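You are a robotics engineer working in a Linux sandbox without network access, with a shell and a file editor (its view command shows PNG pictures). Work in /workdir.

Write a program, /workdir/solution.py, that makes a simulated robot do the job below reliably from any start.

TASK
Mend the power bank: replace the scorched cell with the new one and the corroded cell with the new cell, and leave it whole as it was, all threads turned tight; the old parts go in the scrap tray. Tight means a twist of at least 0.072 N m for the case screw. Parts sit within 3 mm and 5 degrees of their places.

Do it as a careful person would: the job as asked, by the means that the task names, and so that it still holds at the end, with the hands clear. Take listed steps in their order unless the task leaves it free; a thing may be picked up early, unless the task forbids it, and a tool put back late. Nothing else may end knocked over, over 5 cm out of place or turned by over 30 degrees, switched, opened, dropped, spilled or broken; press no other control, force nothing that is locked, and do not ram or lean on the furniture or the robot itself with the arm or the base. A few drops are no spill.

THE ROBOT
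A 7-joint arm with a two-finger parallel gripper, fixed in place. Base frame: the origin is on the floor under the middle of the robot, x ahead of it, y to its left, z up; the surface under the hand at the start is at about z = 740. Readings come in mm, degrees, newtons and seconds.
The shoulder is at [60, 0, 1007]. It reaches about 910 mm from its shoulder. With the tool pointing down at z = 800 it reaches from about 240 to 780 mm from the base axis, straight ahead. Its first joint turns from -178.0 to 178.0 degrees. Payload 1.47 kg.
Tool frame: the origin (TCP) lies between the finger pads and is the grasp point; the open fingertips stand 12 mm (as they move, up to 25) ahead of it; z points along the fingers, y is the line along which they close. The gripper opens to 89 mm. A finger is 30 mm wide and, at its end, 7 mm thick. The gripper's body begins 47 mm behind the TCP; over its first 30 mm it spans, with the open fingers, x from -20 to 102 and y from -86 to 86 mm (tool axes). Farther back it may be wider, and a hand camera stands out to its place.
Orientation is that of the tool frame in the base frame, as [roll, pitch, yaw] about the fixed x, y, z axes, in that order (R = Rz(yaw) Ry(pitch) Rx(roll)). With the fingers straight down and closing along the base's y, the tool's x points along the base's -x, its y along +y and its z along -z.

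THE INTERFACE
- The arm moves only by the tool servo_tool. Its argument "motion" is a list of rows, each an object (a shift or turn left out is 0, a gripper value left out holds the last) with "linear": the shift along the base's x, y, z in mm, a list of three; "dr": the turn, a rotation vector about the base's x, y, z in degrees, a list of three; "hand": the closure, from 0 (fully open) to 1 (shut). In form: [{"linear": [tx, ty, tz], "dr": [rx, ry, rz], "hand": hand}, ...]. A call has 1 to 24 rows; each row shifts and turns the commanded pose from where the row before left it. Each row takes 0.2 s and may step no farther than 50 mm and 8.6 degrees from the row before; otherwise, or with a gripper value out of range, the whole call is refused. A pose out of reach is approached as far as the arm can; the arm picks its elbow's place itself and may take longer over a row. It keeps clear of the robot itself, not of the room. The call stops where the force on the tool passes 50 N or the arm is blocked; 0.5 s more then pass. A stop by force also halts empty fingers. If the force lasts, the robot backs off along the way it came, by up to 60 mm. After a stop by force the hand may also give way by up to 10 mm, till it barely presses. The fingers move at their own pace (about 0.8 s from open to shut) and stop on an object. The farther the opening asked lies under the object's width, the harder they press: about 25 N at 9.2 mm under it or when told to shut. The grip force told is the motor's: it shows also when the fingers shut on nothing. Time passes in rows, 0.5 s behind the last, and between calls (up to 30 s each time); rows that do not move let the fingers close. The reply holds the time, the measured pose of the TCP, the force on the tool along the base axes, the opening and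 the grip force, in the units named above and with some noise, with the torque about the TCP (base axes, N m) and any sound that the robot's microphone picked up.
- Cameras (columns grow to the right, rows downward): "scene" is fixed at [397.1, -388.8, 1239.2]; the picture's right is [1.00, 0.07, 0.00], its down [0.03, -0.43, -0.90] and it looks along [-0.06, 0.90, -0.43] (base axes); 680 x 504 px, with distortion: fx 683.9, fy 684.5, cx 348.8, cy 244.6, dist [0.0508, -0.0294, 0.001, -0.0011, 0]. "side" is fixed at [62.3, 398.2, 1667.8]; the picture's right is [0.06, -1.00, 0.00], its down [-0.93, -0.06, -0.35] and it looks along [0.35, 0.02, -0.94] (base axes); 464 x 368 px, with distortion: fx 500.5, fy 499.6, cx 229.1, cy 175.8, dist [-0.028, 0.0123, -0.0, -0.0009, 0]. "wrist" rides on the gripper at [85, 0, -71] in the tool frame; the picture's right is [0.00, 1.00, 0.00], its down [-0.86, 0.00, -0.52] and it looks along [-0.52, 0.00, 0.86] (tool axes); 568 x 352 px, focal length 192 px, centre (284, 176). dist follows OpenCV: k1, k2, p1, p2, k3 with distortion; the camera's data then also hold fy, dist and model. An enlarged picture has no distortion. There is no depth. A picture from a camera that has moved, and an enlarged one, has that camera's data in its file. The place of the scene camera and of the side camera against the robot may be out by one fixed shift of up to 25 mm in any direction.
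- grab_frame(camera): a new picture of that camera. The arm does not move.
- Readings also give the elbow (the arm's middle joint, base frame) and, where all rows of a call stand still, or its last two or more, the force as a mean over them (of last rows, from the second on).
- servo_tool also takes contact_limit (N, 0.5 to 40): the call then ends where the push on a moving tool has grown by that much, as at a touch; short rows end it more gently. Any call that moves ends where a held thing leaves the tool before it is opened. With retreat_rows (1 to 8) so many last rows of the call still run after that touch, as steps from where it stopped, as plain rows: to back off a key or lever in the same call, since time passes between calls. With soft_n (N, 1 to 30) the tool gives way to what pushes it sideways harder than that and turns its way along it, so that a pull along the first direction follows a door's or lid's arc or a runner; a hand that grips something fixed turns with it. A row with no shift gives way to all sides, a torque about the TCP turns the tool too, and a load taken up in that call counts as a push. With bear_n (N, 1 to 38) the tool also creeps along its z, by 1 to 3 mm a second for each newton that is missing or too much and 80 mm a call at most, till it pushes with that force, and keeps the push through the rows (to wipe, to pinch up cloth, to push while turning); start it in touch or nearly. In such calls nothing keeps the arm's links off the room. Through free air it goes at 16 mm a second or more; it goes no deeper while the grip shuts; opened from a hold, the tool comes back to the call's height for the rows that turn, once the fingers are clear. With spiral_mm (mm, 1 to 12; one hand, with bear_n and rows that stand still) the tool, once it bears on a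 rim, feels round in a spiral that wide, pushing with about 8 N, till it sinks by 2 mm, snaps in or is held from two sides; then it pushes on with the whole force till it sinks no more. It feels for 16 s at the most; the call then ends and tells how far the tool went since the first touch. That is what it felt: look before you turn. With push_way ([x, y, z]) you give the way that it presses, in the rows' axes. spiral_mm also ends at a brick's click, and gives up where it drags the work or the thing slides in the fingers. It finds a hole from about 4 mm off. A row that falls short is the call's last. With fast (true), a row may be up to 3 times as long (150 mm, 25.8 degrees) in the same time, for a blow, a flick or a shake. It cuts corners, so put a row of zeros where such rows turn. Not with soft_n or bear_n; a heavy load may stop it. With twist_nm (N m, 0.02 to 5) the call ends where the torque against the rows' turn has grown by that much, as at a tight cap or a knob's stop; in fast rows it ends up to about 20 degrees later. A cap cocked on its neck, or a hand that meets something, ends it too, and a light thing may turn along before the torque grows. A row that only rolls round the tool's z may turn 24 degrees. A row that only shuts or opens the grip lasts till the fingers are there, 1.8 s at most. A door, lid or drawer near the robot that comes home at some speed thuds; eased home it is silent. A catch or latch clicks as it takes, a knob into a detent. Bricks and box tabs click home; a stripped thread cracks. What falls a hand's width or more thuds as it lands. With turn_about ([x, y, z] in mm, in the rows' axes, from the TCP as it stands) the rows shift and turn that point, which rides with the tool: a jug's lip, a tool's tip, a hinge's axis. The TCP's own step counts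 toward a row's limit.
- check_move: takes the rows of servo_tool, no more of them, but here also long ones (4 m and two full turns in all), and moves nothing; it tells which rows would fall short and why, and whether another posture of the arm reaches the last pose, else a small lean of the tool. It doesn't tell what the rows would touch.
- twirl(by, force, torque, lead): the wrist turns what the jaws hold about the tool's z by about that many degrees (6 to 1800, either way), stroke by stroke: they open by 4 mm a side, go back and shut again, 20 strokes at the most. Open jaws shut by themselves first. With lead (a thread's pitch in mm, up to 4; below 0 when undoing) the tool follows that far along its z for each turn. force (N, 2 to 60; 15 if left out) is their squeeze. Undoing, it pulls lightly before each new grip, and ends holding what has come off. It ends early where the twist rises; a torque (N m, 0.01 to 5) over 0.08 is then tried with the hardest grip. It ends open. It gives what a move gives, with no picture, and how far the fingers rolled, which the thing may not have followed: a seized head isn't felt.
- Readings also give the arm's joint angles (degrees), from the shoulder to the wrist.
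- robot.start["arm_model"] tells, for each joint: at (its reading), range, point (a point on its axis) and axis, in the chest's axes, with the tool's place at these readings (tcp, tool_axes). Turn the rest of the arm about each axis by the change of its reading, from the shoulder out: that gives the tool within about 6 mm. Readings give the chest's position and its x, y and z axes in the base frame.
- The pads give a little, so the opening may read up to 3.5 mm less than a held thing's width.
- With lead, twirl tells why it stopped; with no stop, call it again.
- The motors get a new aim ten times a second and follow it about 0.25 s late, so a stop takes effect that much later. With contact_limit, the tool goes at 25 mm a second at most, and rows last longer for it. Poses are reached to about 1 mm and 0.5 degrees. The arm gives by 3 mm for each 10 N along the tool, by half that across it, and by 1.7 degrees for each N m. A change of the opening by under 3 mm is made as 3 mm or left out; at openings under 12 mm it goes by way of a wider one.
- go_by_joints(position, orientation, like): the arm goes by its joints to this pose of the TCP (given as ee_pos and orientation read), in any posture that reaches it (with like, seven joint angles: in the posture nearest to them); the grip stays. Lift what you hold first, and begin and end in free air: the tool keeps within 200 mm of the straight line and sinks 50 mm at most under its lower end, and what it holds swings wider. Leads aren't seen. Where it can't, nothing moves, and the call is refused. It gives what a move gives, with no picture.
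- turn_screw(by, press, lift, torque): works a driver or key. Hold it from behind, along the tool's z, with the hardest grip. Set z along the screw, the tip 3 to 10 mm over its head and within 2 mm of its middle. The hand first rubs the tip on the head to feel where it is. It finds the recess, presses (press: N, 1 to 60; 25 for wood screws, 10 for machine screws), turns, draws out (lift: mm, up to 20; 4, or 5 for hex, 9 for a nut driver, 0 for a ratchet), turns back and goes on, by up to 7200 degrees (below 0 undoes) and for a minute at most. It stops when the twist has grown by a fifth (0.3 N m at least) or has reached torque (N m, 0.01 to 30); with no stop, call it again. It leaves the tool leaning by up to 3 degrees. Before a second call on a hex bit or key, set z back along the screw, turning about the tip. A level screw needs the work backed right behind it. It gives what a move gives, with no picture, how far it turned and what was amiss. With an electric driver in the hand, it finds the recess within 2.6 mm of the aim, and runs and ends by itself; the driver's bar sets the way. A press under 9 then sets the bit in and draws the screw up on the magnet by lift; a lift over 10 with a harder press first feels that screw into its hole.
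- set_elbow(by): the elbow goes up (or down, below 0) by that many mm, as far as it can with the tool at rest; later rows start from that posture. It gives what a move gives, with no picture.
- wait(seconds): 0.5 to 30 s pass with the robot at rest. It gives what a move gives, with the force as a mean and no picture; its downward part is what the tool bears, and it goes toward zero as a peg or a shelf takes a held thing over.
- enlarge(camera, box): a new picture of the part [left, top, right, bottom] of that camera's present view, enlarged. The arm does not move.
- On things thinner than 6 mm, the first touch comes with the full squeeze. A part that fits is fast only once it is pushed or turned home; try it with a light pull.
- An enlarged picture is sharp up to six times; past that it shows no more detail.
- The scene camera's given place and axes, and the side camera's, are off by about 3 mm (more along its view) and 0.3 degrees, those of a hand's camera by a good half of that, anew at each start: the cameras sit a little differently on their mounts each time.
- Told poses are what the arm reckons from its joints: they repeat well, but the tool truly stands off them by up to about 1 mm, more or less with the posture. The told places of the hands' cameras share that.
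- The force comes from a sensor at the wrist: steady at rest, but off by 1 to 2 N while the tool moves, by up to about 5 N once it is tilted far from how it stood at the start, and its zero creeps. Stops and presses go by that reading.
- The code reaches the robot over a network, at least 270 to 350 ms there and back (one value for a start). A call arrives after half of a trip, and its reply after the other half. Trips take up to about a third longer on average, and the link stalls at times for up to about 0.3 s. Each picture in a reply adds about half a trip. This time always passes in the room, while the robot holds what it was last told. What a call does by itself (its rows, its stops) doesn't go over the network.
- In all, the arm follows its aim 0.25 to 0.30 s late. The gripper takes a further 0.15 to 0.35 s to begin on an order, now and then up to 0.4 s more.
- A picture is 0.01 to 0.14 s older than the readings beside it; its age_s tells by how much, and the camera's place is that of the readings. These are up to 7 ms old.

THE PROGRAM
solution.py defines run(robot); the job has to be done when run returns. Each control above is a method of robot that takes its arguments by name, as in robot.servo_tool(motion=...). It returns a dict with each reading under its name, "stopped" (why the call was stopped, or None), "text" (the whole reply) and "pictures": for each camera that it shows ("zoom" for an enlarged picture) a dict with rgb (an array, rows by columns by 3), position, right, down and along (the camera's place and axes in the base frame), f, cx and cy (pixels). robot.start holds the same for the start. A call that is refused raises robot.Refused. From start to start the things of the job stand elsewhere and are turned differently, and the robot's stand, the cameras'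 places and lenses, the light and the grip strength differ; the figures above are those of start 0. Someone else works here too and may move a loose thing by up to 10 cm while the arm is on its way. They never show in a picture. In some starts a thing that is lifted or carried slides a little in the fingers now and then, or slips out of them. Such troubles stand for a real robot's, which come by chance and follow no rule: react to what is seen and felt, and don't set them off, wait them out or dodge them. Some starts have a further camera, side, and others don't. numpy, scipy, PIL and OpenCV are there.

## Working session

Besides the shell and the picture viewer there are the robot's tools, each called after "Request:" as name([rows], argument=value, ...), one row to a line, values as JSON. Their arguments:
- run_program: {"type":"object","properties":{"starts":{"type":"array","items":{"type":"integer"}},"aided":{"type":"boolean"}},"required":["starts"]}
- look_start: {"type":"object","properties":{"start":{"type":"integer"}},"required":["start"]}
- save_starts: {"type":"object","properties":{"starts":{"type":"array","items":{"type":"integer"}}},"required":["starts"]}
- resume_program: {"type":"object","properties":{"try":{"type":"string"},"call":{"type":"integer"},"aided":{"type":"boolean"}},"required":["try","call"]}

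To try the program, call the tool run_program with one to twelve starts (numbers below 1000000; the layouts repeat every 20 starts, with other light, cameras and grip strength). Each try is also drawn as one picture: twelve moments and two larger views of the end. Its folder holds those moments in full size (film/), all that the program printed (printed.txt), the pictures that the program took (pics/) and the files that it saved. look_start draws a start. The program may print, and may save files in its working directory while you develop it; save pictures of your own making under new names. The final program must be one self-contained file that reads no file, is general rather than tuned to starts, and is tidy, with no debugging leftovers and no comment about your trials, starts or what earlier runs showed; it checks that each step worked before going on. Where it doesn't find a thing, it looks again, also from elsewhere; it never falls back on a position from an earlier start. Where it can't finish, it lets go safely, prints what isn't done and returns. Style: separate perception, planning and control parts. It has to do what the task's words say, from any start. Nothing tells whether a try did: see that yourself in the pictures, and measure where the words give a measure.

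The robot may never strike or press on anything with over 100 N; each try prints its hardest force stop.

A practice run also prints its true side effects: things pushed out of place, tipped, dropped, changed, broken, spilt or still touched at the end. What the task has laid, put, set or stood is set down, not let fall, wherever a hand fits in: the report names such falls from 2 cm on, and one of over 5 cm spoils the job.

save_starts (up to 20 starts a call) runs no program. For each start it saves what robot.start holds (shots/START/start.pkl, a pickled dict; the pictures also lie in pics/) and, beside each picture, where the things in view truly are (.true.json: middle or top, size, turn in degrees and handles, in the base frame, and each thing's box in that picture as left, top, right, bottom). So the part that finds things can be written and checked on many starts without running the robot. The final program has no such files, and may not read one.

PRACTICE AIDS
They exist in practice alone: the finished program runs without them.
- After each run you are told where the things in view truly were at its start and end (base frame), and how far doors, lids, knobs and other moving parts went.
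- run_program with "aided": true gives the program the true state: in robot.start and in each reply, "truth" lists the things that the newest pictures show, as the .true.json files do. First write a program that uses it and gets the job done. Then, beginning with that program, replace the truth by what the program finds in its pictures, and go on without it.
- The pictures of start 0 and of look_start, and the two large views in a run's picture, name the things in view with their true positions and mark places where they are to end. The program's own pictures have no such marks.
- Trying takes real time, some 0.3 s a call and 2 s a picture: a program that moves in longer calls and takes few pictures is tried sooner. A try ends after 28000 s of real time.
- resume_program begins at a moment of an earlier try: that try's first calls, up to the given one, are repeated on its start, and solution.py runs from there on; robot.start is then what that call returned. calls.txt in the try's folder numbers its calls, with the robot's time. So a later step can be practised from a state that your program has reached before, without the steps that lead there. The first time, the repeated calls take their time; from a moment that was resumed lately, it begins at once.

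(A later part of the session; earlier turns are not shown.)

```bash
cd /workdir && cat src/c_finders.py
```

```text
# ======================================================================================================================
# Perception: the things of the job
# ======================================================================================================================

LEVEL = 0.02  # sigma of what a thing's support does not let change


def fixture_candidates(views):
    """Places that look like the blue fixture in far pictures, the likeliest first."""
    places = [place for view in views for place in search(
        view, (*SHOULDER[:2], TABLE + 18), 800, 'blue', *slab(FIXTURE_HALF, 40), 6.0, range(0, 180, 15), 2)]
    backed = [(sum(s for s, other in places if length(other.p - pose.p) < 70) + score, pose) for score, pose in places]
    chosen = []
    for score, pose in sorted(backed, key=lambda place: -place[0]):
        if score > 0.2 and all(length(other.p - pose.p) > 100 for other in chosen):
            chosen.append(pose)
    return chosen


def fixture_outline(eye):
    return rectangle((0, 0, FIXTURE_TOP), FIXTURE_HALF, 'blue', 2, 3).facing(eye, False)


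def closed_bank(frame):
    return [box(frame, (-71, -17, FIXTURE_TOP - 5), (71, 17, DECK + COVER_HEIGHT + 1))]


def find_fixture(view, near):
    """The bank's frame from a picture taken above it, with y away from the robot, or None."""
    (score, pose), = search(view, (*near[:2], TABLE + FIXTURE_TOP), 200, 'blue', *slab(FIXTURE_HALF, 12, (78, 22)))
    if score < 0.4:
        return None
    away = pose.R[:, 1] @ (pose.p - SHOULDER) > 0
    frame = pose.at_height(TABLE).nudged((0, 0, 0), (0, 0, 0 if away else 180))
    outline = fixture_outline(frame.inv()(view.camera.p))

    def moved(x):
        return frame.nudged((x[0], x[1], 0), (0, 0, x[2]))

    x, share = fit(lambda x: [(view, view.camera, moved(x), outline, closed_bank(frame))], (9, 9, 5), (8, 5, 4))
    return moved(x) if share > 0.5 else None


def table_white(view, frame):
    """The colour of the bare table round the fixture."""
    points = frame(rectangle((0, 0, 0), np.add(FIXTURE_HALF, 45), 'any', step=4).points)
    return np.median(view.colours(view.project(points[view.shows(points)]), view.raw), axis=0)


def cover_outline(eye):
    top = COVER_HEIGHT
    ports = joined(rectangle((s * PORT, 0, top), PORT_HALF, 'dark', 0.8, 1) for s in (-1, 1))
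    return ports + rectangle((0, 0, top), COVER_HALF, 'any', 5, 3)


def calibrate(views, frame, height_sigma):
    """Fits the hand camera's mount, the fixture and the case together, to pictures from several sides.

    Returns the mount's error, the fixture's frame, the case's frame and the share of edges met.
    """
    outlines = [fixture_outline(frame.inv()(view.camera.p)) for view in views]
    top = cover_outline(None)

    def frames(x):
        fixture = frame.nudged(x[6:9], (0, 0, x[9]))
        return fixture, fixture.nudged((x[10], x[11], 0), (0, 0, x[12]))

    def place(x):
        fixture, case = frames(x)
        placed = []
        for view, outline in zip(views, outlines):
            camera = view.told.nudged(x[:3], x[3:6])
            placed += [(view, camera, fixture, outline, closed_bank(case)),
                       (view, camera, case.raised(DECK), top, ())]
        return placed

    x, share = fit(place, (3, 3, 3, 0.6, 0.3, 0.3, 4, 4, height_sigma, 1, 1, 1, 0.5), (6, 4, 2, 1, 0.6))
    return (x[:6], *frames(x), share)


def holder_outline(eye):
    return rectangle((0, 0, HOLDER_TOP), HOLDER_HALF, 'dark', 2, 3).facing(eye, False)


def spot_holder(view, frame):
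    """Roughly where the dark block with the new cells and the screwdriver is, or None."""
    (score, pose), = search(view, frame((0, 0, HOLDER_TOP / 2)), 380, 'dark', *slab(HOLDER_HALF, 25), 4.0)
    return pose.at_height(frame.p[2]) if score > 0.4 else None


def find_holder(view, near):
    """The block's frame from a picture taken above it, or None."""
    (score, pose), = search(view, near((0, 0, HOLDER_TOP)), 50, 'dark', *slab(HOLDER_HALF, 8, (48, 38)))
    pose, share = fit_pose([view], pose.at_height(near.p[2]), holder_outline, (5, 5, LEVEL, LEVEL, LEVEL, 3), (5, 3, 1))
    return pose if score > 0.4 and share > 0.4 else None


def spot_driver(view, near, radius):
    """Roughly where the screwdriver's yellow cap is, or None."""
    (score, pose), = search(view, near, radius, 'yellow', *slab((15, 15), 14), yaws=(0, 45))
    return pose.p if score > 0.4 else None


def find_cap(view, near, yaw):
    """The middle of the screwdriver's cap from above, turned so that y crosses its flats, near to this yaw."""
    points, rgb, seen = view.from_above(near, 32, 0.25)
    count, labels, stats, _ = cv2.connectedComponentsWithStats(((evidence(rgb, 'yellow') > 0.5) & seen).astype('uint8'))
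    if count < 2 or stats[1:, cv2.CC_STAT_AREA].max() * 0.25 ** 2 < 600:
        return None
    cap = points[labels == 1 + stats[1:, cv2.CC_STAT_AREA].argmax()]
    across = min(yaw + np.arange(-45, 45), key=lambda a: np.ptp(cap @ turn([0, 0, a])[:, 1]))
    local = cap @ turn([0, 0, across])
    return Pose.level(turn([0, 0, across]) @ (local.min(0) + local.max(0)) / 2, across)


def find_tip(view, reach):
    """The held screwdriver's tip in the tool's frame, seen against something light; reach is its z there."""
    axis = np.arange(-16, 16, 0.1)
    points = np.stack(np.meshgrid(axis, axis, [reach]), -1)[:, :, 0]
    light = view.colours(view.project(view.tool(points))).mean(-1)
    dark = (light < 0.55 * np.percentile(light, 80)) & view.shows(view.tool(points.reshape(-1, 3))).reshape(light.shape)
    count, labels, stats, _ = cv2.connectedComponentsWithStats(dark.astype('uint8'))
    blades = [k for k in range(1, count) if stats[k, cv2.CC_STAT_AREA] > 800 and 45 < stats[k, cv2.CC_STAT_HEIGHT] < 95]
    if not blades:
        return None
    blade = min((points[labels == k] for k in blades), key=lambda blade: abs(blade[:, 1].mean()))
    end = blade[:, 0].max()
    return np.array([end, blade[blade[:, 0] > end - 5, 1].mean(), reach])


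def standoff_outline(eye):
    return joined(circle((x, 0, STANDOFF_TOP), STANDOFF_RADIUS, 'yellow').facing(eye, False)
                  + circle((x, 0, STANDOFF_TOP), 2.3, 'dark', 16)
                  + flanks((x, 0, POST_TOP + 3), 12, STANDOFF_RADIUS, eye, 'yellow', 1.5) for x in SCREWS)


def board_outline(eye):
    edge = rectangle((0, 0, BOARD_THICKNESS), BOARD_HALF, 'green', 1.5, 3)
    near = ((edge.outward * (eye - edge.points)).sum(1) > 0)[:, None]
    holes = joined(circle((x, 0, BOARD_THICKNESS), BOARD_HOLE, np.negative(CUES['green']), 16) for x in SCREWS)
    return Outline(edge.points - near * BOARD_THICKNESS * UP, *edge.parts()[1:]) + holes.facing(eye)


def cell_outline(eye, foot=0.0, colour='blue'):
    """A cell from the height foot upwards."""
    rim = circle((0, 0, CELL_SHOULDER), CELL_RADIUS, 'any', 32)
    sides = flanks((0, 0, foot + 2), CELL_SHOULDER - foot - 4, CELL_RADIUS, eye, colour, 1.5)
    return rim + sides + circle((0, 0, foot), CELL_RADIUS, colour, 48).facing(eye)


def tray_outline(eye):
    return rectangle((0, 0, TRAY_TOP), TRAY_HALF, 'red', 12, 3).facing(eye, False)


def spot_tray(view, near, radius):
    (score, pose), = search(view, near + 0.6 * TRAY_TOP * UP, radius, 'red', *slab(TRAY_HALF, 25), 4.0)
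    return pose.at_height(near[2]) if score > 0.3 else None


def spot_board(view, near, radius):
    (score, pose), = search(view, near + BOARD_THICKNESS * UP, radius, 'green', *slab(BOARD_HALF, 8), 1.5)
    return pose.at_height(near[2]) if score > 0.35 else None


def spot_cover(view, near, radius):
    def ports(x, y):
        beyond = np.maximum(np.abs(np.abs(x) - PORT) - PORT_HALF[0], np.abs(y) - PORT_HALF[1])
        return 1.0 * (beyond <= 0) - ((beyond > 2) & (np.abs(x) < 50) & (np.abs(y) < 13))

    (score, pose), = search(view, near + COVER_HEIGHT * UP, radius, 'dark', ports, 52, 1.0)
    return pose.at_height(near[2]) if score > 0.3 else None


def spot_standing(view, near, radius, foot, colour):
    """Cells of one colour that stand at near's height and show from the height foot up: their poses."""
    axis = np.arange(-radius, radius + 1, 1.5)
    places = (np.stack(np.meshgrid(axis, axis, [0.0]), -1) + near).reshape(-1, 1, 3)
    toward = unit((view.camera.p - places) * [1, 1, 0])
    side = np.cross(UP, toward)
    heights = np.linspace(foot + 2, CELL_SHOULDER - 2, 6)[:, None] * UP

    def share(points):
        return evidence(view.colours(view.project(points)), colour).mean(1)

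    score = sum(share(places + heights + CELL_RADIUS * (0.7 * toward + s * 0.7 * side)) / 2
                - share(places + heights + s * (CELL_RADIUS + 2) * side) / 2 for s in (-1, 1))
    found = []
    while score.max() > 0.55:
        best = places[score.argmax(), 0]
        found.append(Pose(best))
        score[np.linalg.norm(places[:, 0] - best, axis=1) < 30] = 0
    return found


def cell_kinds(view, case):
    """What stands in each socket: 'good', 'scorched' or 'corroded', seen from the side."""
    kinds = []
    for x in SOCKETS:
        toward = unit((case.inv()(view.camera.p) - (x, 0, 0)) * [1, 1, 0])
        points = [(x, 0, z) + CELL_RADIUS * turn([0, 0, a]) @ toward
                  for a in range(-40, 41, 10) for z in range(46, 72, 2)]
        r, g, b = np.median(view.colours(view.project(case(points))), axis=0)
        kinds.append('good' if b > 1.4 * max(r, g) else 'scorched' if r > g else 'corroded')
    return kinds


def bare_table(view, frame, radius=330, step=5.0):
    """Points on the table round the frame, and for each the distance to the nearest place that is not bare."""
    points, rgb, seen = view.from_above(frame.p, radius, step)
    light = rgb.mean(-1)
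    bare = seen & (light > 0.62) & (np.ptp(rgb, axis=-1) < 0.13 * light)
    return points, step * cv2.distanceTransform(np.pad(bare, 1).astype('uint8'), cv2.DIST_L2, 5)[1:-1, 1:-1]
```

```bash
cd /workdir && cat src/d_planning.py src/e_control.py src/f_job.py
```

```text
# ======================================================================================================================
# Planning
# ======================================================================================================================

def wrist_after(wrist, start, goal):
    """The last joint's angle once the tool has gone from start to goal the way round that keeps it nearest 0."""
    swing = wrap(bearing(goal.p - SHOULDER) - bearing(start.p - SHOULDER))
    return wrap(wrist + swing - (goal.yaw - start.yaw))


def route(start, goal, wrist, step):
    """Poses on the straight line to goal, no more than step apart, and the last joint's angle at the end."""
    end = wrist_after(wrist, start, goal)
    spin = wrist + wrap(bearing(goal.p - SHOULDER) - bearing(start.p - SHOULDER)) - end
    lean = turn_of(turn([0, 0, -spin]) @ goal.R @ start.R.T)
    way = goal.p - start.p
    n = int(np.ceil(max(1, length(way) / step, (abs(spin) + length(lean)) / 8)))
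    return [Pose(start.p + t * way, turn([0, 0, t * spin]) @ turn(t * lean) @ start.R)
            for t in np.arange(1, n + 1) / n], end


def camera_over(point, yaw, z):
    """The upright tool pose at height z that has its camera straight over the point."""
    return Pose.down((*point[:2], z), yaw).nudged((-CAMERA.p[0], 0, 0))


def within(point, radius):
    """The point, drawn in to this distance from the shoulder's axis."""
    out = (point - SHOULDER) * [1, 1, 0]
    return point - unit(out) * max(0.0, length(out) - radius)


def reachable(tool):
    axis = tool.R[:, 2]
    out = tool.p - WRIST_BEHIND * axis - SHOULDER
    return length(out - WRIST_ASIDE * unit(out - (out @ axis) * axis)) < STRETCH


def drawn_in(tool):
    """The pose, shifted towards the robot till the arm reaches it."""
    for _ in range(100):
        if reachable(tool):
            break
        tool = tool.shifted(-3 * unit((tool.p - SHOULDER) * [1, 1, 0]))
    return tool


def leaning(tool, lift, about=None):
    """The pose, leaned outwards round a point just so far that the arm reaches it, also when raised by lift."""
    axis = np.cross(unit((tool.p - SHOULDER) * [1, 1, 0]), UP)
    for angle in range(30):
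        leaned = tool.swung(angle * axis, tool.p if about is None else about)
        if reachable(leaned.raised(lift)):
            return leaned
    raise Trouble('a place is out of reach')


def parking_place(table, frame, half, taken):
    """A bare place near the frame, in line with it and on the robot's side, for a thing of this half size.

    taken lists (pose, half size) of things that the hand has to keep away from.
    """
    points, room = table
    flat = frame.inv()(points.reshape(-1, 3))
    room = room.ravel().copy()
    for pose, size in taken:
        beyond = np.maximum(np.abs(pose.inv()(points.reshape(-1, 3))[:, :2]) - size, 0)
        room = np.minimum(room, np.linalg.norm(beyond, axis=1))
    room = room.reshape(points.shape[:2]).astype(np.float32)
    step = length(points[0, 1] - points[0, 0])
    axis = np.arange(-20, 21) * step
    grid = np.stack(np.meshgrid(axis, axis, [0.0]), -1)[:, :, 0] @ frame.R
    room = cv2.erode(room, np.all(np.abs(grid[..., :2]) <= half, axis=-1).astype('uint8')).ravel()
    out = np.linalg.norm((frame(flat) - SHOULDER)[:, :2], axis=1)
    merit = np.minimum(room, 45) - 0.04 * np.linalg.norm(flat, axis=1) - 30 * (flat[:, 1] > 0)
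    merit[(room < 15) | (out < 230) | (out > 670)] = -np.inf
    if not np.isfinite(merit.max()):
        raise Trouble('there is no room on the table')
    return frame.nudged(flat[merit.argmax()])


# ======================================================================================================================
# Control
# ======================================================================================================================

class Arm:
    """Moves the tool. tool is its measured pose, aim the pose that its last order stands for."""

    def __init__(self, robot):
        self.robot = robot
        self.read(robot.start)
        self.forget_aim()

    def read(self, reply):
        self.tool = Pose(reply['ee_pos'], Rotation.from_euler('xyz', reply['orientation'], degrees=True).as_matrix())
        self.gap = reply['finger_gap']
        self.force = np.array(reply['contact_force'])
        self.torque = np.array(reply['ft_torque'])
        self.wrist = reply['joint angles'][6]
        self.stopped = reply.get('stopped')

    def call(self, name, **arguments):
        reply = getattr(self.robot, name)(**arguments)
        self.read(reply)
        return reply

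    def forget_aim(self):
        self.aim, self.readings = self.tool, 1

    def learn_aim(self):
        """Averages the joints' sticking out of aim; in free air only."""
        if length(self.tool.p - self.aim.p) > 2.5:
            return self.forget_aim()
        self.readings = min(self.readings + 1, 4)
        self.aim = Pose(self.aim.p + (self.tool.p - self.aim.p) / self.readings,
                        turn(turn_of(self.tool.R @ self.aim.R.T) / self.readings) @ self.aim.R)

    def follow(self, poses, gap=None, **options):
        """Runs one row for each pose. Returns whether it got through."""
        rows = []
        for pose in poses:
            shift, spin = np.round(pose.p - self.aim.p, 1), np.round(turn_of(pose.R @ self.aim.R.T), 1)
            self.aim = Pose(self.aim.p + shift, turn(spin) @ self.aim.R)
            rows.append({'linear': shift.tolist(), 'dr': spin.tolist()})
        if gap is not None:
            rows[0]['hand'] = float(np.clip(1 - gap / WIDEST, 0, 1))
        for first in range(0, len(rows), 24):
            self.call('servo_tool', motion=rows[first:first + 24], **options)
            if self.stopped:
                self.forget_aim()
                return False
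        return True

    def move(self, *goals, step=35.0, gap=None, **options):
        """Goes through the goals in straight lines, in free air. Returns whether it got through."""
        poses, wrist = [self.aim], self.wrist
        for goal in goals:
            more, wrist = route(poses[-1], goal, wrist, step)
            poses += more + [goal]
        done = self.follow(poses[1:], gap, **options)
        if done:
            self.learn_aim()
        return done

    def settle(self, goal, tolerance=0.3, tries=8):
        """Comes to rest at goal. The joints stick, so each new try begins with a short way up and out."""
        for k in range(tries):
            if length(self.tool.p - goal.p) < tolerance * (1 + k / tries):
                break
            self.move(goal.shifted(turn([0, 0, 137 * k]) @ (2.5, 0, 3 + k % 3)), goal)

    def feel(self, way, force=2.5, step=0.6, **options):
        """Goes slowly along way till something pushes back. Returns whether something did."""
        poses, _ = route(self.aim, self.aim.shifted(way), self.wrist, step)
        return not self.follow(poses, contact_limit=force, **options)

    def roll(self, angle, rise=0.0, step=23.5, **options):
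        """Turns the tool round its own axis, anticlockwise seen from above. Returns whether it got through."""
        n = int(np.ceil(abs(angle) / step))
        return self.follow([self.aim.nudged((0, 0, -t * rise), (0, 0, -t * angle))
                            for t in np.arange(1, n + 1) / n], **options)

    def open(self, gap):
        self.call('servo_tool', motion=[{'hand': float(np.clip(1 - gap / WIDEST, 0, 1))}])

    def shut(self):
        """Shuts the fingers and returns the width of what they hold."""
        self.open(0)
        return self.gap

    def rest(self):
        """The steady force on the tool."""
        self.call('wait', seconds=0.5)
        return self.force


class Eyes:
    """Takes pictures with the hand camera and knows how its mount and its colours are off."""

    SIZE, FOCAL = np.array([568.0, 352.0]), 192.0

    def __init__(self, arm):
        self.arm = arm
        self.mount = np.zeros(6)
        self.white = None

    def view(self, picture):
        return View(picture, self.white, self.mount, self.arm.tool, self.arm.gap)

    def wide(self):
        return self.view(self.arm.robot.grab_frame(camera='wrist')['pictures']['wrist'])

    def close(self, points, margin=6.0):
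        """A picture enlarged to the points."""
        local = (self.arm.tool * CAMERA).inv()(points).reshape(-1, 3)
        depth = np.maximum(local[:, 2:], 20)
        low = self.SIZE / 2 + self.FOCAL * ((local[:, :2] - margin) / depth).min(0)
        high = self.SIZE / 2 + self.FOCAL * ((local[:, :2] + margin) / depth).max(0)
        half = self.SIZE / 2 * np.clip(((high - low) / self.SIZE).max(), 1 / 6, 1)
        if half[0] > 0.45 * self.SIZE[0]:
            return self.wide()
        middle = np.clip((low + high) / 2, half, self.SIZE - half)
        reply = self.arm.robot.enlarge(camera='wrist', box=[*(middle - half).tolist(), *(middle + half).tolist()])
        return self.view(reply['pictures']['zoom'])

    def far(self):
        """New pictures of the fixed cameras."""
        names = [name for name in self.arm.robot.start['pictures'] if name in ('scene', 'side')]
        return [View(self.arm.robot.grab_frame(camera=name)['pictures'][name]) for name in names]


# ======================================================================================================================
# The job
# ======================================================================================================================

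LOOKOUT = TABLE + 335  # TCP height at which the hand is over everything on the table
CLEAR = TABLE + 120    # height at which fingertips and carried things pass over the parts and the screwdriver
STROKE = 240.0         # how far the fingers turn a screw at a time
TIGHT = 0.2            # torque that the screws are tightened to


def corners(pose, half, z):
    return pose([(sx * half[0], sy * half[1], z) for sx in (-1, 1) for sy in (-1, 1)])


class Job:
    def __init__(self, robot):
        self.robot = robot
        self.arm = Arm(robot)
        self.eyes = Eyes(self.arm)

    def over(self, x, y, z, yaw, frame=None):
        """The upright tool at a place given in the case's frame."""
        return (frame or self.case) * Pose.down((x, y, z), yaw)

    def go(self, goal, below=26.0, height=CLEAR, **options):
        """Up, across and down to goal, with something that hangs so far below the TCP."""
        start = self.arm.aim
        top = max(height + below, min(goal.p[2], start.p[2]))
        stops = [drawn_in(pose.at_height(top)) for pose in (start, goal) if pose.p[2] < top - 1]
        if length((goal.p - start.p)[:2]) < 8 and abs(wrap(goal.yaw - start.yaw)) < 5:
            stops = []
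        return self.arm.move(*stops, drawn_in(goal), **options)

    def locate(self):
        """Finds the fixture: from the fixed cameras first, then from above."""
        def places():
            yield from (pose.p for pose in fixture_candidates(self.eyes.far() + [self.eyes.wide()]))
            yield from (SHOULDER + turn([0, 0, a]) @ (480, 0, 0) for a in (30, -10, 70, -50))

        for near in places():
            near = within(near, 600)
            self.go(camera_over(near, bearing(near - SHOULDER), LOOKOUT), 0, LOOKOUT)
            view = self.eyes.wide()
            frame = find_fixture(view, near)
            if frame:
                self.eyes.white = table_white(view, frame)
                self.fixture = self.case = frame
                return
        raise Trouble('the power bank is not to be found')

    def survey(self):
        self.go(self.over(0, -20, LOOKOUT - TABLE, 90))
        view = self.eyes.wide()
        self.table = bare_table(view, self.fixture)
        self.holder = spot_holder(view, self.fixture)
        self.tray = spot_tray(view, self.fixture.p, 420)

    def measure(self):
        """Calibrates the hand camera on the closed bank and feels the height of the cover."""
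        views = []
        for yaw in (90, 180, 0):
            self.go(self.over(0, 0, 170, yaw))
            views.append(self.eyes.close(np.vstack([corners(self.case, FIXTURE_HALF, FIXTURE_TOP),
                                                    corners(self.case, COVER_HALF, DECK + COVER_HEIGHT)])))
        self.eyes.mount, self.fixture, self.case, share = calibrate(views, self.fixture, 3.0)
        top = DECK + COVER_HEIGHT + finger_tip(15)
        self.go(self.over(0, 0, top + 8, 90), gap=15)
        self.arm.feel(-16 * UP)
        felt = self.fixture.at_height(self.arm.tool.p[2] - top)
        self.arm.move(self.arm.aim.raised(10))
        self.eyes.mount, self.fixture, self.case, share = calibrate(views, felt, LEVEL)

    def reach_screw(self, x, way, rise):
        """Sets the open fingers round a screw's head, ready for a stroke that way (1 undoes, -1 does up)."""
        goal = self.over(x, 0, DECK + COVER_HEIGHT + finger_tip(9) + rise, 90)
        goal = goal.nudged((0, 0, 0), (0, 0, -wrist_after(self.arm.wrist, self.arm.aim, goal)))
        self.go(goal.raised(14), gap=16)
        self.arm.move(goal.raised(2), step=4)
        self.arm.move(goal)
        self.arm.settle(goal)
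        self.arm.roll(-way * STROKE / 2)

    def leave_screw(self):
        self.arm.open(16)
        self.arm.move(self.arm.aim.raised(16), step=5)

    def undo_screw(self, x, strokes):
        arm = self.arm
        self.reach_screw(x, 1, 0.3)
        for k in range(strokes):
            if k:
                arm.open(15)
                arm.roll(-STROKE, -0.3)
            arm.shut()
            arm.roll(STROKE, 0.3)
        self.leave_screw()

    def run_down_screw(self, x):
        arm = self.arm
        self.reach_screw(x, -1, 0.8)
        for k in range(12):
            if k:
                arm.open(15)
                arm.roll(STROKE, 0.4)
            arm.shut()
            if not arm.roll(-STROKE, -0.4, twist_nm=0.045):
                break
        self.leave_screw()

    def pick(self, thing, grip, width, lift, room=12):
        """Grips a thing at the tool pose grip, lifts it and returns its pose in the tool's frame."""
        arm = self.arm
        grip = leaning(grip, lift)
        self.go(grip.raised(lift), gap=width + room)
        arm.move(grip.raised(3), step=5, contact_limit=4)
        arm.move(grip)
        arm.shut()
        arm.rest()
        held = arm.tool.inv() * thing
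        self.home = arm.tool
        arm.move(arm.aim.raised(6), step=2)
        arm.rest()
        arm.move(arm.aim.raised(lift - 6), step=8)
        return held.shifted((0, -held.p[1], 0))

    def in_hand(self, held, model, points, about):
        view = self.eyes.close(self.arm.tool(held(points)))
        pose, share = fit_pose([view], view.tool * held, model, (3, 0.5, 3, 0.5, 3, 0.5), about=np.array(about))
        return view.tool.inv() * pose

    def lower(self, held, target, rim, hover=8):
        """Lowers the held thing to target, past a rim that its underside meets so far above it."""
        arm = self.arm
        goal = target * held.inv()
        for dx, dy in ((0, 0), (0, 0), (1, 0), (-1, 0), (0, 1), (0, -1)):
            aimed = goal.shifted(target.R @ (dx, dy, 0))
            arm.move(aimed.raised(rim + 3), step=8)
            if not arm.feel(-7 * UP):
                arm.feel(-(rim - 1) * UP, step=1.5)
                return
            arm.move(arm.aim.raised(5))

    def set_down(self, held, place, gap):
        goal = leaning(place * held.inv(), 40, place.p)
        self.go(goal.raised(40), held.p[2] + 5)
        self.arm.move(goal.raised(6), step=8)
        self.arm.feel(-12 * UP)
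        self.arm.open(gap)
        self.arm.move(self.arm.aim.raised(35), step=8)

    def taken(self):
        return [(self.fixture, (112, 45)), (self.holder, (85, 55)), (self.tray, TRAY_HALF)] + self.parked

    def look_at_case(self):
        self.go(self.over(0, -60, 150, 90))
        view = self.eyes.close(corners(self.case, COVER_HALF, STANDOFF_TOP))
        self.case, share = fit_pose([view], self.case, standoff_outline, (1, 1, LEVEL, LEVEL, LEVEL, 0.5), (2, 1, 0.6))

    def refit(self, pose, model, half, top, yaw=90, back=50, height=150):
        self.go(self.over(0, -back, height, yaw, pose))
        view = self.eyes.close(corners(pose, half, top), 12)
        return fit_pose([view], pose, model, (4, 4, LEVEL, LEVEL, LEVEL, 3), (5, 3, 1.5, 0.8))[0]

    def mend(self):
        arm, eyes = self.arm, self.eyes
        self.locate()
        self.survey()
        self.measure()
        self.parked = []
        for x in SCREWS:
            self.undo_screw(x, 10)

        cover = self.refit(self.case.raised(DECK), cover_outline, COVER_HALF, COVER_HEIGHT, height=120)
        held = self.pick(cover, self.over(0, 0, 55, 180, cover), 32, 62)
        held = self.in_hand(held, cover_outline, corners(Pose(), COVER_HALF, COVER_HEIGHT), (0, 0, 40))
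        cover = parking_place(self.table, self.fixture, COVER_HALF, self.taken())
        self.set_down(held, cover, 46)
        self.parked.append((cover, (80, 30)))

        board = self.refit(self.case.raised(POST_TOP), board_outline, BOARD_HALF, 0, height=80)
        held = self.pick(board, self.over(0, 0, 28.3, 180, board), COIL_WIDTH, 25)
        held = self.in_hand(held, board_outline, corners(Pose(), BOARD_HALF, 0), (0, 0, 5))
        board = parking_place(self.table, self.fixture, BOARD_HALF, self.taken())
        self.set_down(held, board, 25)

        self.go(self.over(0, 0, 150, 90))
        kinds = cell_kinds(eyes.close(corners(self.case, (55, 10), 60), 15), self.case)
        self.tray = self.refit(self.tray.nudged((0, 0, 0), (0, 0, wrap(self.tray.yaw - self.case.yaw, 180) - self.tray.yaw + self.case.yaw)), tray_outline, TRAY_HALF, TRAY_TOP, back=70, height=230)
        for n, kind in enumerate(('scorched', 'corroded')):
            x = SOCKETS[kinds.index(kind)]
            old = self.case.nudged((x, 0, SOCKET_FLOOR), (0, 0, 180))
            held = self.pick(old, self.over(0, 0, 70, 0, old), 16, 40)
            self.set_down(held, Pose(self.tray(((-25, 25)[n], 0, TRAY_FLOOR)), old.R), 28)
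            self.look_at_case()
            self.go(self.over(0, -60, 190, 90, Pose(self.holder.p, self.case.R)))
            view = eyes.close(corners(self.holder, (80, 80), 30))
            self.holder = find_holder(view, self.holder)
            self.go(self.over(0, -10, 160, 90, Pose(self.holder.p, self.case.R)))
            view = eyes.close(corners(self.holder, HOLDER_HALF, 50), 15)
            new = min(spot_standing(view, self.holder((0, 0, HOLDER_FLOOR)), 60, HOLDER_TOP - HOLDER_FLOOR, 'blue'), key=lambda c: length(c.p - self.case.p))
            new = Pose.level(new.p, self.case.yaw + 90)
            self.go(self.over(-30, 0, 125, 0, new), gap=30)
            view = eyes.close(new([(0, 0, 20), (0, 0, 65)]), 14)
            new, share = fit_pose([view], new, lambda eye: cell_outline(eye, HOLDER_TOP - HOLDER_FLOOR), (3, 3, LEVEL, 0.3, 0.3, LEVEL))
            held = self.pick(new, self.over(0, 0, 70, 0, new), 16, 36)
            target = self.case.nudged((x, 0, SOCKET_FLOOR), (0, 0, 180))
            self.go((target * held.inv()).raised(95), 75)
            held = self.in_hand(held, cell_outline, [(0, 0, 0), (0, 0, 65)], (0, 0, 55))
            self.lower(held, target, DECK - SOCKET_FLOOR)
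            arm.open(28)
            arm.move(arm.aim.raised(40), step=8)

        self.look_at_case()
        board = self.refit(board, board_outline, BOARD_HALF, 0)
        held = self.pick(board, self.over(0, 0, 28.3, 180, board), COIL_WIDTH, 25)
        target = self.case.raised(POST_TOP)
        self.go((target * held.inv()).raised(28), 30)
        held = self.in_hand(held, board_outline, corners(Pose(), BOARD_HALF, 0), (0, 0, 5))
        self.lower(held, target, STANDOFF_TOP - POST_TOP)
        arm.open(25)
        arm.move(arm.aim.raised(30), step=8)

        self.look_at_case()
        cover = self.refit(cover, cover_outline, COVER_HALF, COVER_HEIGHT, height=170)
        held = self.pick(cover, self.over(0, 0, 55, 180, cover), 32, 30)
        target = self.case.raised(DECK)
        self.go((target * held.inv()).raised(62), 60)
        held = self.in_hand(held, cover_outline, corners(Pose(), COVER_HALF, COVER_HEIGHT), (0, 0, 40))
        self.lower(held, target, POST_TOP - DECK + BOARD_THICKNESS)
        arm.open(46)
        arm.move(arm.aim.raised(45), step=8)
        self.case = self.refit(target, cover_outline, COVER_HALF, COVER_HEIGHT, height=120).raised(-DECK)
        for x in SCREWS:
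            self.run_down_screw(x)

        out = self.case.yaw + 90
        self.go(camera_over(self.holder.p, out, TABLE + 210), gap=56)
        p = spot_driver(eyes.wide(), self.holder((0, 0, 90)), 70)
        self.go(camera_over(p, out, TABLE + 150))
        cap = find_cap(eyes.close(p, 35), p, out)
        driver = cap.at_height(self.holder.p[2] + 4)
        held = self.pick(driver, self.over(0, 0, 82, 0, driver), 34, 42, 22)
        self.go(self.case.nudged((0, 0, 102), (0, 0, 90)) * held.inv(), 88)
        arm.feel(-12 * UP)
        touch = arm.tool
        arm.move(arm.aim.raised(3))
        reach = (touch.inv() * self.case)((0, 0, 96))[2]
        tip = find_tip(eyes.close(arm.tool((0, 0, reach)), 18), reach) - (0.8, 0, 0)
        held = Pose(tip, held.R)
        for x in SCREWS:
            goal = self.case.nudged((x, 0, 106), (0, 0, 120)) * held.inv()
            self.go(goal, 88)
            arm.settle(goal, 0.4)
            arm.call('turn_screw', by=720, press=10, lift=4, torque=TIGHT)
            arm.forget_aim()
            arm.move(arm.aim.raised(15), step=3)
        self.go(self.home.raised(40), 88)
        arm.move(self.home.raised(30))
        arm.feel(-34 * UP, step=1.5)
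        arm.open(56)
        arm.move(arm.aim.raised(45), step=8)
        self.go(self.over(0, -60, 230, 90))
        eyes.wide()


def run(robot):
    Job(robot).mend()
```

```bash
cd /workdir && cat dev/hooks.py dev/build.py dev/lg.sh dev/show.py dev/util.py dev/xs.py; ls runs/018_start0 | head -30; cat runs/018_start0/printed.txt | tail -20
```

```text
import sys as _sys, pickle as _pickle, time as _time, os as _os, traceback as _tb
np.set_printoptions(suppress=True, precision=2, linewidth=220)
_LOG = open('log.txt', 'a'); _S = {'n': 0, 'pic': 0, 'job': None, 't': 0}
def log(*a): print(*a, file=_LOG, flush=True)
def _frame():
    return getattr(_S['job'], 'fixture', None) or Pose()
def loc(p):
    if isinstance(p, Pose):
        q = _frame().inv() * p; up = q.R[:, 2] * np.sign(q.R[2, 2])
        return f"{np.round(q.p, 2)} y{q.yaw:.1f} t{np.round(np.degrees(up[:2]), 1)}"
    return np.round(_frame().inv()(p), 2)
def _who(skip=2):
    f = _sys._getframe(skip); names = []
    while f and len(names) < 9:
        if not f.f_code.co_name.startswith(('_', '<')): names.append(f.f_code.co_name)
        f = f.f_back
    names = [n for n in names if n not in ('call', 'follow', 'run', 'fit_pose', 'mend')]
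    return '<'.join(names[:3])
class _Robot:
    def __init__(s, r): s._r = r; s.start = r.start; s.Refused = r.Refused
    def __getattr__(s, name):
        def _call(**k):
            r = getattr(s._r, name)(**k); _S['n'] += 1
            known = {'stopped','text','t','ee_pos','orientation','contact_force','ft_torque','finger_gap','grip_force','joint angles','elbow',"joints allow a turn about the tool's z of",'chest position','chest axes','truth','pictures'}
            if 'ee_pos' in r and name not in ('grab_frame', 'enlarge'):
                tool = Pose(r['ee_pos'], Rotation.from_euler('xyz', r['orientation'], degrees=True).as_matrix()); _S['t'] = r['t']
                log(f"#{_S['n']} {r['t']:.0f}s {_who()}", loc(tool), 'F', np.round(_frame().R.T @ r['contact_force'], 1), 'T', np.round(_frame().R.T @ r['ft_torque'], 3).tolist(), 'g', r['finger_gap'], r['grip_force'], 'q7', round(r['joint angles'][6]),
                    ('STOP ' + r['stopped'][:100]) if r['stopped'] else '', {a: b for a, b in r.items() if a not in known and not a.startswith('stopped')} or '')
            elif name == 'check_move': log(f"#{_S['n']} check", r['text'][:200].replace('\n', ' '))
            _S['reply'] = r
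            return r
        return _call
_view_init = View.__init__
def _vi(self, picture, white=None, mount=np.zeros(6), tool=None, gap=None):
    _view_init(self, picture, white, mount, tool, gap); _S['pic'] += 1; self.name = f"v{_S['pic']:03d}"
    j = _S['job']; state = {k: (v.p, v.R) for k, v in (j.__dict__.items() if j else ()) if isinstance(v, Pose)}
    _pickle.dump(dict(picture=dict(picture), white=white, mount=mount, tool=tool and (tool.p, tool.R), gap=gap, state=state, who=_who()), open(self.name + '.pkl', 'wb'))
    log(f"  #{_S['n']} pic", self.name, _who(), 'f', round(self.f), self.size)
View.__init__ = _vi
_fit0 = fit
def fit(place, sigma, reaches=(3.0, 1.5, 0.8, 0.6), start=None):
    x, share = _fit0(place, sigma, reaches, start); ims = {}
    for view, camera, pose, outline, boxes in place(x):
        im = ims.setdefault(view.name, np.clip(view.rgb * 150, 0, 255).astype(np.uint8)[:, :, ::-1].copy())
        P = pose(outline.points)
        for p in view.project(P[view.shows(P, boxes)], camera): cv2.circle(im, tuple(np.round(p * 16).astype(int)), 8, (0, 0, 255), -1, cv2.LINE_AA, 4)
    for n, im in ims.items(): cv2.imwrite(f"{n}_{_who().split('<')[0]}.jpg", im)
    log('  fit', _who(), list(ims), 'x', x, 'share %.2f' % share)
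    return x, share
_search0 = search
def search(view, *a, **k):
    r = _search0(view, *a, **k); log('  search', _who(), view.name, [(round(s, 2), loc(p)) for s, p in r]); return r
_job_init = Job.__init__
def _ji(self, robot): _S['job'] = self; _job_init(self, robot)
Job.__init__ = _ji
def truth(*names):
    r = _S['job'].robot._r.grab_frame(camera='scene'); _S['n'] += 1
    for t in r.get('truth', []):
        if 'centre' in t and any(n in t['name'] for n in names): log('   TRUTH', t['name'], loc(t['centre']), t['size'], t['yaw'], t['tilt'], t['foot_top_z'])
_run0 = run
def run(robot):
    try: _run0(_Robot(robot))
    except Exception: log(_tb.format_exc()); print(_tb.format_exc()[-600:])
    log('END', _S['t'])
def _spy(name):
    f = globals()[name]
    def _g(*a, **k):
        r = f(*a, **k); show = lambda r: loc(r) if isinstance(r, Pose) else [show(q) for q in r] if isinstance(r, (list, tuple)) else r
        log('  >', name, show(r)); return r
    globals()[name] = _g
for _n in ('cell_kinds', 'parking_place', 'spot_standing', 'find_cap', 'find_tip', 'fit_pose'): _spy(_n)
import sys,glob
src=''.join(open(f).read() for f in sorted(glob.glob('/workdir/src/*.py')))
open('/workdir/dev/sol.py','w').write(src)
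if len(sys.argv)>1 and sys.argv[1]=='final': open('/workdir/solution.py','w').write(src)
elif len(sys.argv)>1: open('/workdir/solution.py','w').write(src+'\n\n'+open('/workdir/dev/hooks.py').read()+''.join('\n\n'+open(f).read() for f in sys.argv[2:]))
#!/bin/bash
# lg.sh RUN FROM TO [width]: log lines between two call numbers, shortened
awk -v a=$2 -v b=$3 '{ if (match($0,/#[0-9]+/)) n=substr($0,RSTART+1,RLENGTH-1)+0; if (n>=a && n<=b) print }' /workdir/runs/$1/log.txt | sed -E 's/: the force on the tool changed.*//; s/STOP stopped in row/STOP/; s/\{.mean force.: (\[[^]]*\])\}/M\1/; s/ T \[[^,]*, [^,]*, ([^]]*)\]/ Tz \1/; s/ +/ /g; s/\[ /[/g; s/ \]/]/g; s/ f [0-9]+ \[568 352\]//; s/view<//; s/ q7 -?[0-9]+//' | cut -c1-${4:-170}
import sys; sys.path.insert(0,'/workdir/dev')
from util import *; from mont import mont
# usage: show.py RUN COLS n n n ...   (fit overlay if there is one)
r=f'/workdir/runs/{sys.argv[1]}/'; ims=[]
for a in sys.argv[3:]:
    if ':' in a: rr,a=a.split(':'); r=f'/workdir/runs/{rr}/'
    raw=a.endswith('r'); lo,_,hi=a.rstrip('r').partition('-')
    for n in range(int(lo),int(hi or lo)+1):
        j=sorted(glob.glob(r+f'v{n:03d}_*.jpg'),key=os.path.getmtime)
        im=cv2.imread(j[-1]) if j and not raw else draw(ldv(r+f'v{n:03d}.pkl'),[])
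        cv2.putText(im,f'{r.split("/")[-2]} {n}',(4,14),0,.5,(0,255,255),1); ims.append(im)
mont(ims,'/workdir/tmp/a.png',int(sys.argv[2]))
import sys,pickle,glob,os; sys.path.insert(0,'/workdir/dev')
import numpy as np,cv2
from scipy.spatial.transform import Rotation
np.set_printoptions(suppress=True,precision=2,linewidth=170)
def draw(view,items,up=1):
    im=cv2.resize(np.clip(view.rgb*140,0,255).astype(np.uint8)[:,:,::-1].copy(),None,fx=up,fy=up,interpolation=cv2.INTER_CUBIC)
    for pose,outline,boxes in items:
        P=pose(outline.points); k=view.shows(P,boxes)
        for p in view.project(P[k]): cv2.circle(im,tuple(np.round(((p+.5)*up-.5)*16).astype(int)),10,(0,0,255),-1,cv2.LINE_AA,4)
    return im
def ldv(f,mount=None):
    import sol
    d=pickle.load(open(f,'rb')); v=sol.View(d['picture'],d['white'],d['mount'] if mount is None else mount,d['tool'] and sol.Pose(*d['tool']),d['gap'])
    v.state={k:sol.Pose(*x) for k,x in d['state'].items()}; v.mount=d['mount']; v.who=d['who']; return v
def scene(job, p, zoom=6, cam='scene'):
    v = _S.get(cam) or View(job.robot.grab_frame(camera=cam)['pictures'][cam]); _S[cam] = v
    c = v.project(np.array(p)); h = v.size / 2 / zoom; c = np.clip(c, h, v.size - h)
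    z = View(job.robot.enlarge(camera=cam, box=[*(c - h).tolist(), *(c + h).tolist()])['pictures']['zoom'])
    cv2.imwrite(z.name + '_scene.jpg', z.raw[:, :, ::-1].astype('uint8'))
def restore(robot, run):
    robot.start = dict(robot.start, **robot._r.wait(seconds=0.5)); job = Job(robot)
    st = _pickle.load(open(f'/workdir/runs/{run}/state.pkl', 'rb'))
    for k, v in st.items():
        if isinstance(v, tuple): setattr(job, k, Pose(*v))
        else: setattr(job.eyes, k, v)
    return job
calls.txt
film
film.png
log.txt
pics
printed.txt
solution.py
v001.pkl
v002.pkl
v003.pkl
v004.pkl
v004_find_fixture.jpg
v005.pkl
v006.pkl
v006_calibrate.jpg
v007.pkl
v007_calibrate.jpg
v008.pkl
v008_calibrate.jpg
v009.pkl
v009_refit.jpg
v010.pkl
v010_in_hand.jpg
v011.pkl
v011_refit.jpg
v012.pkl
v012_in_hand.jpg
v013.pkl
v014.pkl
v014_refit.jpg
```

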